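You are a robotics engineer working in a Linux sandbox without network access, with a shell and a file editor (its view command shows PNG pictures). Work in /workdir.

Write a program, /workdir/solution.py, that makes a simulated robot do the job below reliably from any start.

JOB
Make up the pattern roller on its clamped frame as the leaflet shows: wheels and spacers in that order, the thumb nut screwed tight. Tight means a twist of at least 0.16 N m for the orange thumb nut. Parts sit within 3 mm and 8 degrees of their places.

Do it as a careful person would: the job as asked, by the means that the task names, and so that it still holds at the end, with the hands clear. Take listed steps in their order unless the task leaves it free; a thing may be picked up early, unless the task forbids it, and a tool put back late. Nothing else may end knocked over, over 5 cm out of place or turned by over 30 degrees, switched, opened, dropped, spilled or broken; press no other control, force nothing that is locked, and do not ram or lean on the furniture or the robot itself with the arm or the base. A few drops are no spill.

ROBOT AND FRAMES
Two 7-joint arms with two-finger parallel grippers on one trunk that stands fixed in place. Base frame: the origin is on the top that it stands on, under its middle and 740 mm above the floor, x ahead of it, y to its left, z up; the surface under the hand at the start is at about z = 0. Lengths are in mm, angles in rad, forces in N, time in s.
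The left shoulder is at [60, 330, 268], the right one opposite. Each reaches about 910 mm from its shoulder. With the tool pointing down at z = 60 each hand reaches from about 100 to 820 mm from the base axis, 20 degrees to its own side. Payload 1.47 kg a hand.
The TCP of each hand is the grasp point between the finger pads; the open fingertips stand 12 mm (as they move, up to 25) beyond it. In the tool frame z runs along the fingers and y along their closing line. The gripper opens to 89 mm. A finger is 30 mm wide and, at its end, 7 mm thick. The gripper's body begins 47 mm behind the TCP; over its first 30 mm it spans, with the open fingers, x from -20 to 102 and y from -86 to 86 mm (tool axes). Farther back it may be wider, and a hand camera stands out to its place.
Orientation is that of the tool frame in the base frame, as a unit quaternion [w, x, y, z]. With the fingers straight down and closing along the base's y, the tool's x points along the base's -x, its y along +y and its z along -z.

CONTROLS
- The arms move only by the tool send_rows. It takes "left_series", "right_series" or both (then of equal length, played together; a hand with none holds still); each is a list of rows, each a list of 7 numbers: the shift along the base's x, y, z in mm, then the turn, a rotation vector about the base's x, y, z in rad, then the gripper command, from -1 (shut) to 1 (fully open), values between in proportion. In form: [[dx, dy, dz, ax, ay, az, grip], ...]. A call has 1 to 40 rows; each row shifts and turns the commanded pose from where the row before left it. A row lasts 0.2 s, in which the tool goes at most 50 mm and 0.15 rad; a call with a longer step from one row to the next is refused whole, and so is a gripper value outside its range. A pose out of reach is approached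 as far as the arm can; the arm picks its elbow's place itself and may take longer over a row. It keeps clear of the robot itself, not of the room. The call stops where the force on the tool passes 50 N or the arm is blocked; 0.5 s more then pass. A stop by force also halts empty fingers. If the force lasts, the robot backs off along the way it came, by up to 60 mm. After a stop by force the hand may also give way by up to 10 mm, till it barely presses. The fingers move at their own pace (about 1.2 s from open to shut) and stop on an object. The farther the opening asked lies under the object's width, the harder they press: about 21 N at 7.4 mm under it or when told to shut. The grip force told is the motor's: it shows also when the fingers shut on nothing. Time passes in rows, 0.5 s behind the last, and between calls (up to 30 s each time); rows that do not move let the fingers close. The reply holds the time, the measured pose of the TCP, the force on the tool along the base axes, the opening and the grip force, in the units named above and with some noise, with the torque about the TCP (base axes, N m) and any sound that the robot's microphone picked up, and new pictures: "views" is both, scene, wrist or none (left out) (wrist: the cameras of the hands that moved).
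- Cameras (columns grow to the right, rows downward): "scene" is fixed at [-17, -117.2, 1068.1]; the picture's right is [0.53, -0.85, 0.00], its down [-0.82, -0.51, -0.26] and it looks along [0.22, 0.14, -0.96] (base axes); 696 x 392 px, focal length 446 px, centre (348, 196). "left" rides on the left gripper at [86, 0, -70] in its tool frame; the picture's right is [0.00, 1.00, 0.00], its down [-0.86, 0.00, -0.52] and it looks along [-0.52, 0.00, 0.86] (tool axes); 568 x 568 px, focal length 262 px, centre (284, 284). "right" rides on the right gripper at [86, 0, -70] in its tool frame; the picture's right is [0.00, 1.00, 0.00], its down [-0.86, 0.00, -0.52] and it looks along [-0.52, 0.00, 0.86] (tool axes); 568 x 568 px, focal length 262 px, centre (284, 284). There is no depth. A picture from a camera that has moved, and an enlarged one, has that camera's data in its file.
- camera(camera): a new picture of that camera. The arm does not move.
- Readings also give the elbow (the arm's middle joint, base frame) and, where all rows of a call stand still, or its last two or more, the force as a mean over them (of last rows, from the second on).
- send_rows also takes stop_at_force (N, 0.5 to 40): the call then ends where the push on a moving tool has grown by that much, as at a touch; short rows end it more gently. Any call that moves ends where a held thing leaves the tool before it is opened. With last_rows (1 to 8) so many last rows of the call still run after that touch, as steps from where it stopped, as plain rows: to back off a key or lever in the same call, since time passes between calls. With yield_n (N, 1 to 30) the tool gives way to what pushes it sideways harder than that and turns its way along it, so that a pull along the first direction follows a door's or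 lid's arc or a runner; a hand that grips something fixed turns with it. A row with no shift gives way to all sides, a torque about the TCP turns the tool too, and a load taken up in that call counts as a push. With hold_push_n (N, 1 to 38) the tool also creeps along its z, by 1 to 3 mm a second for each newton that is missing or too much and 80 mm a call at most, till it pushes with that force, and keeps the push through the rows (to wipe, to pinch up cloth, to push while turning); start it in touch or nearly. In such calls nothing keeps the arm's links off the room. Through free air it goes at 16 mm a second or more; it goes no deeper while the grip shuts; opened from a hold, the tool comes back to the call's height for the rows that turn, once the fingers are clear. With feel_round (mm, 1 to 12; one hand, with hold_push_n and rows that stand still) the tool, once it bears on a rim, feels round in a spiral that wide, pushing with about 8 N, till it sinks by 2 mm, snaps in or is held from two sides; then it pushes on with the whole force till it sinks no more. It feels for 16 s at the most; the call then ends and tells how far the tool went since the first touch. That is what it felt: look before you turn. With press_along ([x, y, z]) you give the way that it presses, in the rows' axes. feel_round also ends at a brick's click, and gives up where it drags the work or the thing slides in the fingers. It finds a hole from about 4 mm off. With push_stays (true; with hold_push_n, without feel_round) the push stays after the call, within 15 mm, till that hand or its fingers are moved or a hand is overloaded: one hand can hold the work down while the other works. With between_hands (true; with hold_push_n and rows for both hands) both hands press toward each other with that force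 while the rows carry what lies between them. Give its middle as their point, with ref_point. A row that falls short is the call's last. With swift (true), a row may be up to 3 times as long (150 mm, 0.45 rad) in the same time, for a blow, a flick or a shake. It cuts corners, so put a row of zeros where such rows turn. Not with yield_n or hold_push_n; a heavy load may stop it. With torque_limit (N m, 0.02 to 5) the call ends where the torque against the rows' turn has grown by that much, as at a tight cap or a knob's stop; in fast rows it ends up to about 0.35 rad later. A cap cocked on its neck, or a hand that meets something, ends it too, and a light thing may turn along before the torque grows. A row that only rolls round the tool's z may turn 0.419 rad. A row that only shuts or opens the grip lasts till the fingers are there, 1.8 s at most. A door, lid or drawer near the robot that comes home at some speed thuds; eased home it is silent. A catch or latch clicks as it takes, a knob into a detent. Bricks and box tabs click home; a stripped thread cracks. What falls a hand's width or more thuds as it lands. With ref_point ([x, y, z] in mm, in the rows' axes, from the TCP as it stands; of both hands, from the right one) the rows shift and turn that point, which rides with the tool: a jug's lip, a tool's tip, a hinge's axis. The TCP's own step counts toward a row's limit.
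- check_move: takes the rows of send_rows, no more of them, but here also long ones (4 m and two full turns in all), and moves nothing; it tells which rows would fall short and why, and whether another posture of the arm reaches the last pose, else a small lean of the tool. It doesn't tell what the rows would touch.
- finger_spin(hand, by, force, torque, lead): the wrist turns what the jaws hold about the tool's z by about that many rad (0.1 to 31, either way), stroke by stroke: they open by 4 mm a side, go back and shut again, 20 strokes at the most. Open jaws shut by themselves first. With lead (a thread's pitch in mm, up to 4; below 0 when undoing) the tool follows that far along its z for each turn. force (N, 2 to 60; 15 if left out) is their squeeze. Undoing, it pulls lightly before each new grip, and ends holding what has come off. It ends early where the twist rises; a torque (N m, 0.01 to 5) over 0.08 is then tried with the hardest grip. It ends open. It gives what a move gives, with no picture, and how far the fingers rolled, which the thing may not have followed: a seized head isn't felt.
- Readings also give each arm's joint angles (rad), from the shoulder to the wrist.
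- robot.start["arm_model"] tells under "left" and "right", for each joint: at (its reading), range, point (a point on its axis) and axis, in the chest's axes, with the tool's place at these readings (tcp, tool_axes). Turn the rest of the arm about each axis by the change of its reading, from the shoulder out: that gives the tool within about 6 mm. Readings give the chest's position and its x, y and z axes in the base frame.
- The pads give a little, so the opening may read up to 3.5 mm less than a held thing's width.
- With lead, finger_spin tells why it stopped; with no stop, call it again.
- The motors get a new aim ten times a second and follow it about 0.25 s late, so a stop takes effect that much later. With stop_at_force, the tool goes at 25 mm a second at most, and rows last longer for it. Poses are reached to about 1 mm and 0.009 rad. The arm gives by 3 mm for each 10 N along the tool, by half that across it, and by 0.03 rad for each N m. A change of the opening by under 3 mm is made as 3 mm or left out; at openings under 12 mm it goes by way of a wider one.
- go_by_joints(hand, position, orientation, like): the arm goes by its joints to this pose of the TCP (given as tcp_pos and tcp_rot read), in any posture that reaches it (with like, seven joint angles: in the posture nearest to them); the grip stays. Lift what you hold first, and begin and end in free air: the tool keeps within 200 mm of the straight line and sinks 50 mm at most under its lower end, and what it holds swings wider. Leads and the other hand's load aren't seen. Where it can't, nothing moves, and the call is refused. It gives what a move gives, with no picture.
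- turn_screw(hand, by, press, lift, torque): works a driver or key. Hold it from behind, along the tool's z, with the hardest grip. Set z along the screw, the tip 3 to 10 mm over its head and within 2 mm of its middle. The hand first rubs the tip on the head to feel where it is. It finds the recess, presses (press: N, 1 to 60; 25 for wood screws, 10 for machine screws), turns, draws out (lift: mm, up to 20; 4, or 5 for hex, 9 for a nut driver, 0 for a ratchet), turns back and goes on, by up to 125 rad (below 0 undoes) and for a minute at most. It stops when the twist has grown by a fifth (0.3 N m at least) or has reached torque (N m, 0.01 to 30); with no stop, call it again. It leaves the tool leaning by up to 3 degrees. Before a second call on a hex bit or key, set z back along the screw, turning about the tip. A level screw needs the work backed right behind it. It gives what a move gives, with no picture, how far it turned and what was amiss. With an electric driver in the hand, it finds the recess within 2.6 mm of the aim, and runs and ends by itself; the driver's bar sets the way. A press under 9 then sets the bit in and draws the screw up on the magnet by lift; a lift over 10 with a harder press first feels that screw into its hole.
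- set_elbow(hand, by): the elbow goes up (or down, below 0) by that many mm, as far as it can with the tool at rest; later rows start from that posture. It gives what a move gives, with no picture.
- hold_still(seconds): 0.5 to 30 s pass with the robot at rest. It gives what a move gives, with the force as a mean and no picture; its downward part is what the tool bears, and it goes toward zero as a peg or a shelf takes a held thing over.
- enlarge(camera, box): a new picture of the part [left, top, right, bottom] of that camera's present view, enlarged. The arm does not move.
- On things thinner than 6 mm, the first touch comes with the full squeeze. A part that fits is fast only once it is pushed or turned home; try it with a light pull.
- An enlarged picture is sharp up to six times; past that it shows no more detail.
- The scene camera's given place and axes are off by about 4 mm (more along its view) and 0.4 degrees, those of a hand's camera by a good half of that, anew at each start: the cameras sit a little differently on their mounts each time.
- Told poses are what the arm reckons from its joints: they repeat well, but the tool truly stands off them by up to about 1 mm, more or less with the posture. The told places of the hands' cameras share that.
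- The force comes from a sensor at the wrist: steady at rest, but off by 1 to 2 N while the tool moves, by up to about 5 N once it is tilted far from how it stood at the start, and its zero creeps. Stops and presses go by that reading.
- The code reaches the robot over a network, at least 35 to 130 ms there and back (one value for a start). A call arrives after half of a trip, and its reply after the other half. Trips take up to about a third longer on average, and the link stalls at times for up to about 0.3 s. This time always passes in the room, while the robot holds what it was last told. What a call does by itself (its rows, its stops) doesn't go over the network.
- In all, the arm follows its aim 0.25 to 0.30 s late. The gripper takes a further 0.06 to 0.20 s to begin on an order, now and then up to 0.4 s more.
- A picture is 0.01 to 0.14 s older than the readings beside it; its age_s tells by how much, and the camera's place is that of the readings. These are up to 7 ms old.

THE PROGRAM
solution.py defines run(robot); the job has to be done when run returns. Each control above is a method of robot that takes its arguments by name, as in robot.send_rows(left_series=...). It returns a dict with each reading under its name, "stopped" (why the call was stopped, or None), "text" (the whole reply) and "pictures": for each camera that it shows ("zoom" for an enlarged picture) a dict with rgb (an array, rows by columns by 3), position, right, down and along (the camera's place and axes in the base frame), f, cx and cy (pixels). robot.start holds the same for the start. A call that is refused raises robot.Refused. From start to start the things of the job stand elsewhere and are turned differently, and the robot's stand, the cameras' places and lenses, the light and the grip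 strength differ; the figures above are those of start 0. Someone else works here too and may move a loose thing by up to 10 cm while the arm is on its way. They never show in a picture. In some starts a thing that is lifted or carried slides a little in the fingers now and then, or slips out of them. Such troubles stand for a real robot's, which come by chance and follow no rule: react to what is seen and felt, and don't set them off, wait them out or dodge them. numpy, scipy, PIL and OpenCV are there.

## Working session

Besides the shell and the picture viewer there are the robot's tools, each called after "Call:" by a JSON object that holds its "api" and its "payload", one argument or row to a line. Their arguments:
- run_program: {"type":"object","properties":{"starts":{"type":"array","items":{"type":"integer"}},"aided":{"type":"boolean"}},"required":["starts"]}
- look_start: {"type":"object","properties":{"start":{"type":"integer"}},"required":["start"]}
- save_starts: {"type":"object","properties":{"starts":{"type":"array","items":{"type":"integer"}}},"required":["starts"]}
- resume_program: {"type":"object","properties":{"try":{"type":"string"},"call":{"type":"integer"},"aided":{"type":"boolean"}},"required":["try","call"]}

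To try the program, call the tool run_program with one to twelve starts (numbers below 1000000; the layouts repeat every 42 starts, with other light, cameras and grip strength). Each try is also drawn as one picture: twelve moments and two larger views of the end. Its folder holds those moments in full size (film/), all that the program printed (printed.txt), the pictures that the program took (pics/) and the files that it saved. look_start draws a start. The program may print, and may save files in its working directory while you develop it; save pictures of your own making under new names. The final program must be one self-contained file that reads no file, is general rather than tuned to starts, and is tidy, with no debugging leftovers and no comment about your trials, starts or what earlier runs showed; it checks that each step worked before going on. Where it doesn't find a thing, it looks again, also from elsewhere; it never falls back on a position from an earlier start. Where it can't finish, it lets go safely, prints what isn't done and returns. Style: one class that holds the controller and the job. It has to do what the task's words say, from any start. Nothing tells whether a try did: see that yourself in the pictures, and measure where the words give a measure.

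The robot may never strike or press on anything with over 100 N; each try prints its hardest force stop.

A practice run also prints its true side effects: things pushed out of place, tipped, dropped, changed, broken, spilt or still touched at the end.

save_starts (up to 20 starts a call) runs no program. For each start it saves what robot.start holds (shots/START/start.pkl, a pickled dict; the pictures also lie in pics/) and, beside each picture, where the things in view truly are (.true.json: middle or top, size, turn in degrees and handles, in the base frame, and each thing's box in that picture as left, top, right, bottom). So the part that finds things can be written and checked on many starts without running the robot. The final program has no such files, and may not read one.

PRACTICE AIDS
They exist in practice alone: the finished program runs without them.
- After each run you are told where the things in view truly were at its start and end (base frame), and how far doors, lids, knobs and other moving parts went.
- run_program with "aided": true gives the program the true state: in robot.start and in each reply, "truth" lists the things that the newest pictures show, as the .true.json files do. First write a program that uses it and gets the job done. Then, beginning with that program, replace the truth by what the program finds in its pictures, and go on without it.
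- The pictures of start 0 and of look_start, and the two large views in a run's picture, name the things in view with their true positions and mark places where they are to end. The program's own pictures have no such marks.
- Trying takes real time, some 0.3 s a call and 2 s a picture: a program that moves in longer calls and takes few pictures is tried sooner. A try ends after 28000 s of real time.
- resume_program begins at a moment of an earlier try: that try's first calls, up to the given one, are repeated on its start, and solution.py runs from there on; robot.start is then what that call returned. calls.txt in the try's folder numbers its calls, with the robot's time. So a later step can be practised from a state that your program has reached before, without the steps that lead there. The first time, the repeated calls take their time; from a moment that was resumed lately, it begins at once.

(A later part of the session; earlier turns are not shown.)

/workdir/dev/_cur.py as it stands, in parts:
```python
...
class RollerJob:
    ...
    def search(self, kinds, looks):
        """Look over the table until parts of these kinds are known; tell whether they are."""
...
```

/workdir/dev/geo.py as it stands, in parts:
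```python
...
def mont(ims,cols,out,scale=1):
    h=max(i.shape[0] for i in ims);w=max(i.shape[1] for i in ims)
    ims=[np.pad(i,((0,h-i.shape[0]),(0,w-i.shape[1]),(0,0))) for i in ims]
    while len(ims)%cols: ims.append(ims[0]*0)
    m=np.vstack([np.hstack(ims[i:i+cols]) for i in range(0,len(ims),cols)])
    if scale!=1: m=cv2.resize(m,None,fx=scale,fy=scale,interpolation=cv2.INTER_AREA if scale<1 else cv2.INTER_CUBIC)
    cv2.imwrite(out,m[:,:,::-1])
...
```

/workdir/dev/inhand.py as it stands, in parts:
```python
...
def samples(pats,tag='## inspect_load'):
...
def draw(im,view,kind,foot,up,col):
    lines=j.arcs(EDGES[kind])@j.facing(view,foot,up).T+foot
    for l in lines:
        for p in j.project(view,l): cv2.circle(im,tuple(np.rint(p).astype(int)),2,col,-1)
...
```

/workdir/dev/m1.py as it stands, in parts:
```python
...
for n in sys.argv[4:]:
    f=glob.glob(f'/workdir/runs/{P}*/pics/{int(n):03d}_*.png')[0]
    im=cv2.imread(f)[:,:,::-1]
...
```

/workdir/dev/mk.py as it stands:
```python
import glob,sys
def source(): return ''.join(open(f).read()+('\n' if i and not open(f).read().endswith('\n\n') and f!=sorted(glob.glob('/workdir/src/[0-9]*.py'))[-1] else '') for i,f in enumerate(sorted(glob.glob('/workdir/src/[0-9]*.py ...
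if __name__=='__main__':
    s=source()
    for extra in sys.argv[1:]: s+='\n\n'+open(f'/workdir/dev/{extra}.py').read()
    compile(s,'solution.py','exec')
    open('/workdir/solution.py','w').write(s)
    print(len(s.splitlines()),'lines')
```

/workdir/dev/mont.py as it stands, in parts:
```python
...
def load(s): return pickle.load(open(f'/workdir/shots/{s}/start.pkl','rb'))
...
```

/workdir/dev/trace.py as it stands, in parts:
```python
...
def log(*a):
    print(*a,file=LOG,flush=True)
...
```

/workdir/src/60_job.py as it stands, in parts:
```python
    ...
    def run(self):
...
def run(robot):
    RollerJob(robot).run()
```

View /workdir/view/a.png

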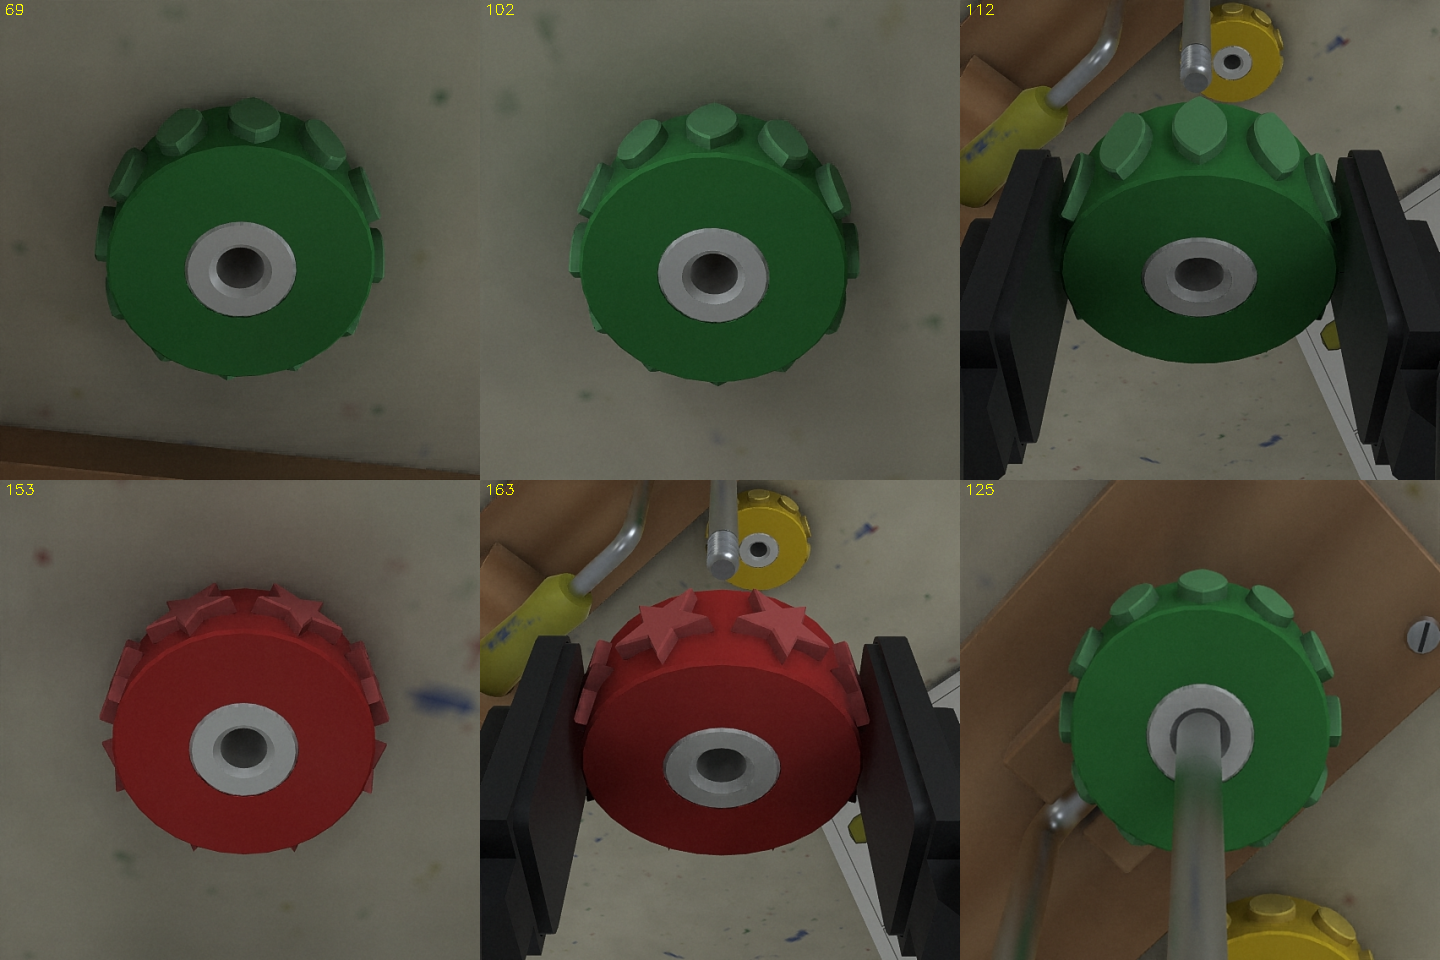

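```bash
cd /workdir/dev; python3 - <<'E'
from geo import *
ims=[]
for P,n in (('024_start22',264),('024_start22',265),('024_start22',285),('024_start22',460),('024_start15',311),('024_start15',319),('024_start15',331),('024_start15',342),('024_start15',359)):
    f=glob.glob(f'/workdir/runs/{P}*/pics/{int(n):03d}_*.png')[0]
    im=cv2.resize(cv2.imread(f)[:,:,::-1],(450,450),interpolation=cv2.INTER_AREA).copy();cv2.putText(im,str(n),(4,14),0,0.5,(255,255,0),1);ims.append(im)
mont(ims,3,'/workdir/view/a.png')
E
```

```text
(no output)
```

View /workdir/view/a.png

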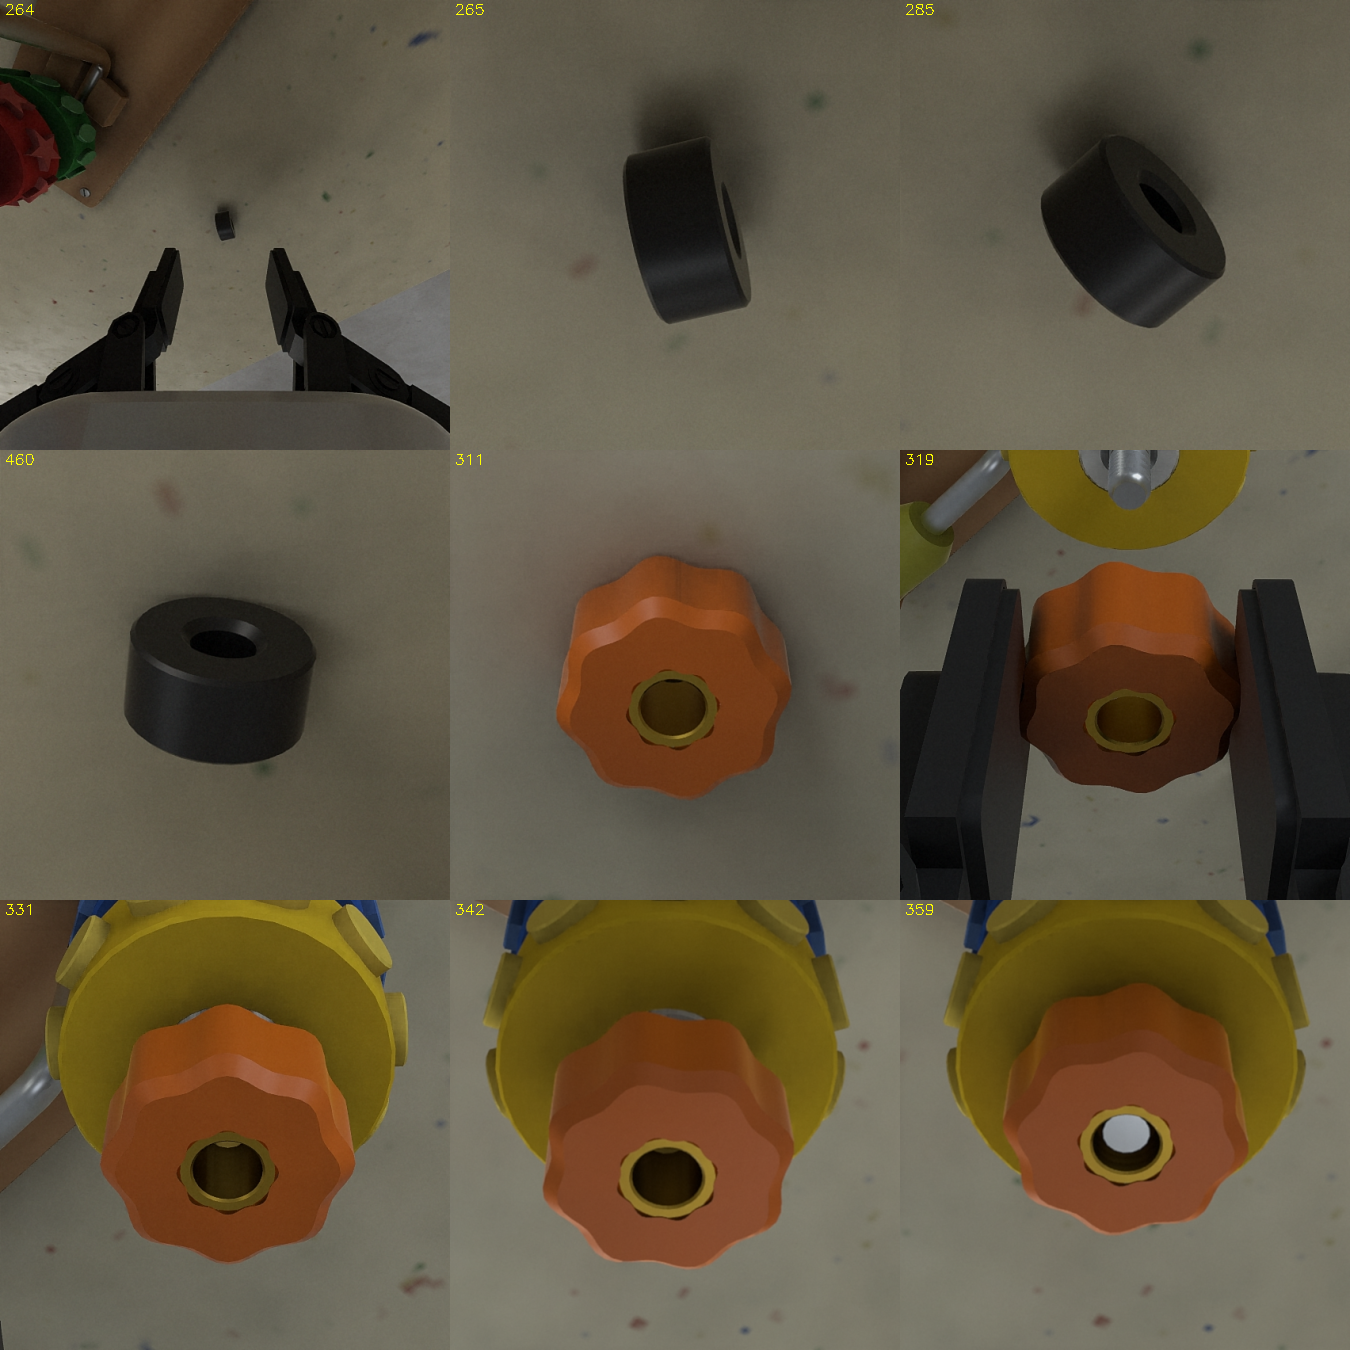

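```bash
cd /workdir; cat dev/inhand.py dev/off.py; python3 -c "
import json,glob
print(json.load(open(glob.glob('shots/0/pics/*scene.true.json')[0]))[:2] if isinstance(json.load(open(glob.glob('shots/0/pics/*scene.true.json')[0])),list) else json.load(open(glob.glob('shots/0/pics/*scene.true.json')[0])))"; python3 - <<'E'
import re,glob,numpy as np
S={}
for d in glob.glob('/workdir/runs/02[134]*'):
    L=open(d+'/log.txt').read().split('\n')
    for i,l in enumerate(L):
        if l.startswith('## find_part'):
            k=re.search(r"\['(\w+)'\]",l).group(1);sc=float(re.search(r'\), ([\d.]+), .guess',l).group(1))
            z=float(re.search(r"guess', array\(\[([^\]]*)\]",l).group(1).split(',')[2])
            where='table' if abs(z)<1 else 'hand' if 'inspect' in L[i+1] or z>175 else 'axle'
            S.setdefault((k if k in('nut','spacer') else 'wheel',where,d.split('/')[-1][:3]=='024'),[]).append(sc)
for k in sorted(S): print(k,len(S[k]),np.sort(S[k])[:12],np.median(S[k]))
E
```

```text
import sys,re,glob,json,pickle,numpy as np,cv2
sys.path.insert(0,'/workdir/dev')
import mk
ns={};exec(mk.source(),ns);globals().update(ns)
class R: pass
r=R();r.start=pickle.load(open('/workdir/shots/1/start.pkl','rb'))
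j=RollerJob(r)
def clean(l): return re.sub(r' +',' ',l.replace('array','').replace('np.float64',''))
def samples(pats,tag='## inspect_load'):
  for pat in pats:
    for d in sorted(glob.glob(f'/workdir/runs/{pat}*')):
        L=open(d+'/log.txt').read().split('\n');mount={h:np.zeros(6) for h in HANDS};n=0;hand=None;Z=sorted(glob.glob(d+'/pics/*_zoom.json'));k=-1
        for i,l in enumerate(L):
            m=re.match(r"(\d+) enlarge {'camera': '(\w+)'",l)
            if m: n=int(m.group(1));hand=m.group(2);k+=1
            m=re.match(r"## learn_axle \['(\w+)'\] (.*) [\d.]+s$",clean(l))
            if m and 'RAISED' not in l:
                v=eval(m.group(2));mount[m.group(1)]=np.hstack([v[1],np.array(v[2])/1000])
            if l.startswith(tag):
                m=re.match(r"## find_part \['(\w+)'\] (.*) [\d.]+s$",clean(L[i-1] if tag!='## find_part' else l))
                if not m: continue
                v=eval(m.group(2));f=Z[k][:-5]
                try: pic=json.load(open(f+'.json'))
                except FileNotFoundError: continue
                pic['rgb']=cv2.imread(f+'.png')[:,:,::-1].copy();j.mount[hand]=mount[hand]
                yield Record(run=d.split('/')[-1],n=n,kind=m.group(1),view=j.view_of(pic,hand),found=np.array(v[0]),up=np.array(v[1]),score=v[2],guess=np.array(v[4]),truth=v[5],calibrated=mount[hand].any())
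def draw(im,view,kind,foot,up,col):
    lines=j.arcs(EDGES[kind])@j.facing(view,foot,up).T+foot
    for l in lines:
        for p in j.project(view,l): cv2.circle(im,tuple(np.rint(p).astype(int)),2,col,-1)
if __name__=='__main__':
    ims=[]
    for s in samples(['023_start4']):
        if s.kind in WHEELS:
            im=s.view.rgb.copy();draw(im,s.view,s.kind,s.guess,UP,(255,255,255));draw(im,s.view,s.kind,s.found,s.up,(255,0,255));ims.append(im)
    cv2.imwrite('/workdir/view/a.png',np.vstack([np.hstack(ims[:2]),np.hstack(ims[2:4])])[:,:,::-1])
from geo import *
import time,sys,mk
open('/workdir/dev/_cur.py','w').write(mk.source())
from _cur import *
def job(s,look=True):
    st=start(s);j=RollerJob(Record(start=st,Refused=ValueError))
    if look:
        j.views=[j.view_of(p,c) for c,p in st['pictures'].items()]
        for c in st['pictures']: j.learn_table_colour(c)
        j.frame,fs=j.find_frame();j.leaflet,ls=j.find_leaflet();j.table=j.find_table()
    return j
ALL=sorted(int(x) for x in os.listdir('/workdir/shots'))
{'time_s': 0.0, 'things': [{'name': 'green leaf wheel', 'centre': [133.0, -76.0, 10.0], 'size': [52.0, 52.0, 20.0], 'yaw': -128.0, 'tilt': 0, 'foot_top_z': [0.0, 20.0], 'box': [358, 243, 380, 265]}, {'name': 'black spacer', 'centre': [336.0, 284.0, 6.0], 'size': [24.0, 24.0, 12.0], 'yaw': 149.0, 'tilt': 0, 'foot_top_z': [0.0, 12.0], 'box': [287, 111, 296, 121]}, {'name': 'red star wheel', 'centre': [332.0, -101.0, 10.0], 'size': [52.0, 52.0, 20.0], 'yaw': -168.0, 'tilt': 0, 'foot_top_z': [0.0, 20.0], 'box': [408, 181, 431, 202]}, {'name': 'black spacer', 'centre': [347.0, 31.0, 6.0], 'size': [24.0, 24.0, 12.0], 'yaw': 140.0, 'tilt': 0, 'foot_top_z': [0.0, 12.0], 'box': [372, 155, 382, 166]}, {'name': 'blue stripe wheel', 'centre': [195.0, 318.0, 10.0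], 'size': [52.0, 52.0, 20.0], 'yaw': -33.0, 'tilt': 0, 'foot_top_z': [0.0, 20.0], 'box': [238, 141, 260, 163]}, {'name': 'black spacer', 'centre': [197.0, -356.0, 6.0], 'size': [24.0, 24.0, 12.0], 'yaw': 20.0, 'tilt': 0, 'foot_top_z': [0.0, 12.0], 'box': [480, 289, 492, 300]}, {'name': 'yellow dot wheel', 'centre': [302.0, 171.0, 10.0], 'size': [52.0, 52.0, 20.0], 'yaw': 24.0, 'tilt': 0, 'foot_top_z': [0.0, 20.0], 'box': [310, 136, 331, 157]}, {'name': 'orange thumb nut', 'centre': [268.0, -10.0, 8.0], 'size': [31.0, 31.0, 16.0], 'yaw': 58.0, 'tilt': 0, 'foot_top_z': [0.0, 16.0], 'box': [368, 187, 381, 200]}, {'name': 'leaflet', 'centre': [531.0, 103.0, 133.0], 'size': [420.0, 193.0, 265.0], 'yaw': -93.0, 'tilt': 0, 'foot_top_z': [0.0, 265.0], 'box': [304, 0, 482, 162]}]}
('nut', 'axle', False) 42 [0.5  0.51 0.61 0.63 0.64 0.64 0.65 0.66 0.66 0.66 0.66 0.66] 0.69
('nut', 'axle', True) 33 [0.64 0.64 0.64 0.65 0.65 0.65 0.65 0.65 0.66 0.67 0.68 0.68] 0.7
('nut', 'hand', False) 16 [0.66 0.66 0.7  0.71 0.71 0.71 0.72 0.73 0.74 0.74 0.75 0.75] 0.735
('nut', 'hand', True) 16 [0.68 0.7  0.71 0.72 0.72 0.73 0.73 0.73 0.73 0.73 0.73 0.75] 0.73
('nut', 'table', False) 17 [0.59 0.6  0.61 0.64 0.67 0.68 0.69 0.7  0.71 0.71 0.71 0.71] 0.71
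('nut', 'table', True) 15 [0.65 0.66 0.66 0.67 0.68 0.68 0.69 0.69 0.7  0.7  0.71 0.71] 0.69
('spacer', 'axle', False) 44 [0.54 0.55 0.55 0.57 0.57 0.57 0.58 0.59 0.59 0.59 0.59 0.59] 0.615
('spacer', 'axle', True) 39 [0.2  0.23 0.24 0.46 0.51 0.56 0.56 0.57 0.57 0.57 0.57 0.57] 0.61
('spacer', 'hand', False) 54 [0.73 0.73 0.73 0.74 0.74 0.75 0.75 0.76 0.76 0.77 0.77 0.78] 0.82
('spacer', 'hand', True) 43 [0.53 0.55 0.68 0.74 0.74 0.74 0.76 0.77 0.78 0.8  0.8  0.8 ] 0.81
('spacer', 'table', False) 54 [0.66 0.71 0.71 0.71 0.72 0.72 0.73 0.73 0.73 0.74 0.74 0.74] 0.76
('spacer', 'table', True) 83 [0.22 0.23 0.24 0.25 0.25 0.25 0.25 0.25 0.26 0.26 0.26 0.26] 0.72
('wheel', 'axle', False) 60 [0.55 0.56 0.57 0.57 0.58 0.58 0.59 0.6  0.6  0.61 0.61 0.62] 0.675
('wheel', 'axle', True) 52 [0.1  0.1  0.12 0.37 0.45 0.46 0.48 0.49 0.5  0.51 0.52 0.53] 0.58
('wheel', 'hand', False) 69 [0.58 0.61 0.62 0.62 0.62 0.63 0.63 0.64 0.64 0.64 0.65 0.65] 0.68
('wheel', 'hand', True) 53 [0.52 0.59 0.64 0.66 0.68 0.69 0.7  0.71 0.72 0.72 0.72 0.73] 0.77
('wheel', 'table', False) 71 [0.12 0.6  0.63 0.63 0.66 0.66 0.66 0.67 0.67 0.68 0.68 0.68] 0.72
('wheel', 'table', True) 55 [0.56 0.61 0.61 0.63 0.63 0.63 0.64 0.65 0.67 0.67 0.68 0.68] 0.71
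```

```bash
cd /workdir/dev; cat > t22.py <<'E'
from inhand import *
ims=[]
for s in samples(['024'],'## find_part'):
    if 0.3<s.score<0.56 and s.guess[2]>20:
        im=s.view.rgb.copy();draw(im,s.view,s.kind,s.found,s.up,(255,0,255))
        im=cv2.resize(im,(380,380),interpolation=cv2.INTER_AREA);cv2.putText(im,f'{s.run[4:]} {s.n} {s.score} {(s.found-s.guess).round(1)}',(4,14),0,0.45,(255,255,0),1);ims.append((s.score,im))
ims=[i for _,i in sorted(ims,key=lambda x:x[0])][:12]
cv2.imwrite('/workdir/view/a.png',np.vstack([np.hstack(ims[i:i+4]) for i in (0,4,8)])[:,:,::-1])
E
python3 t22.py
```

```text
(no output)
```

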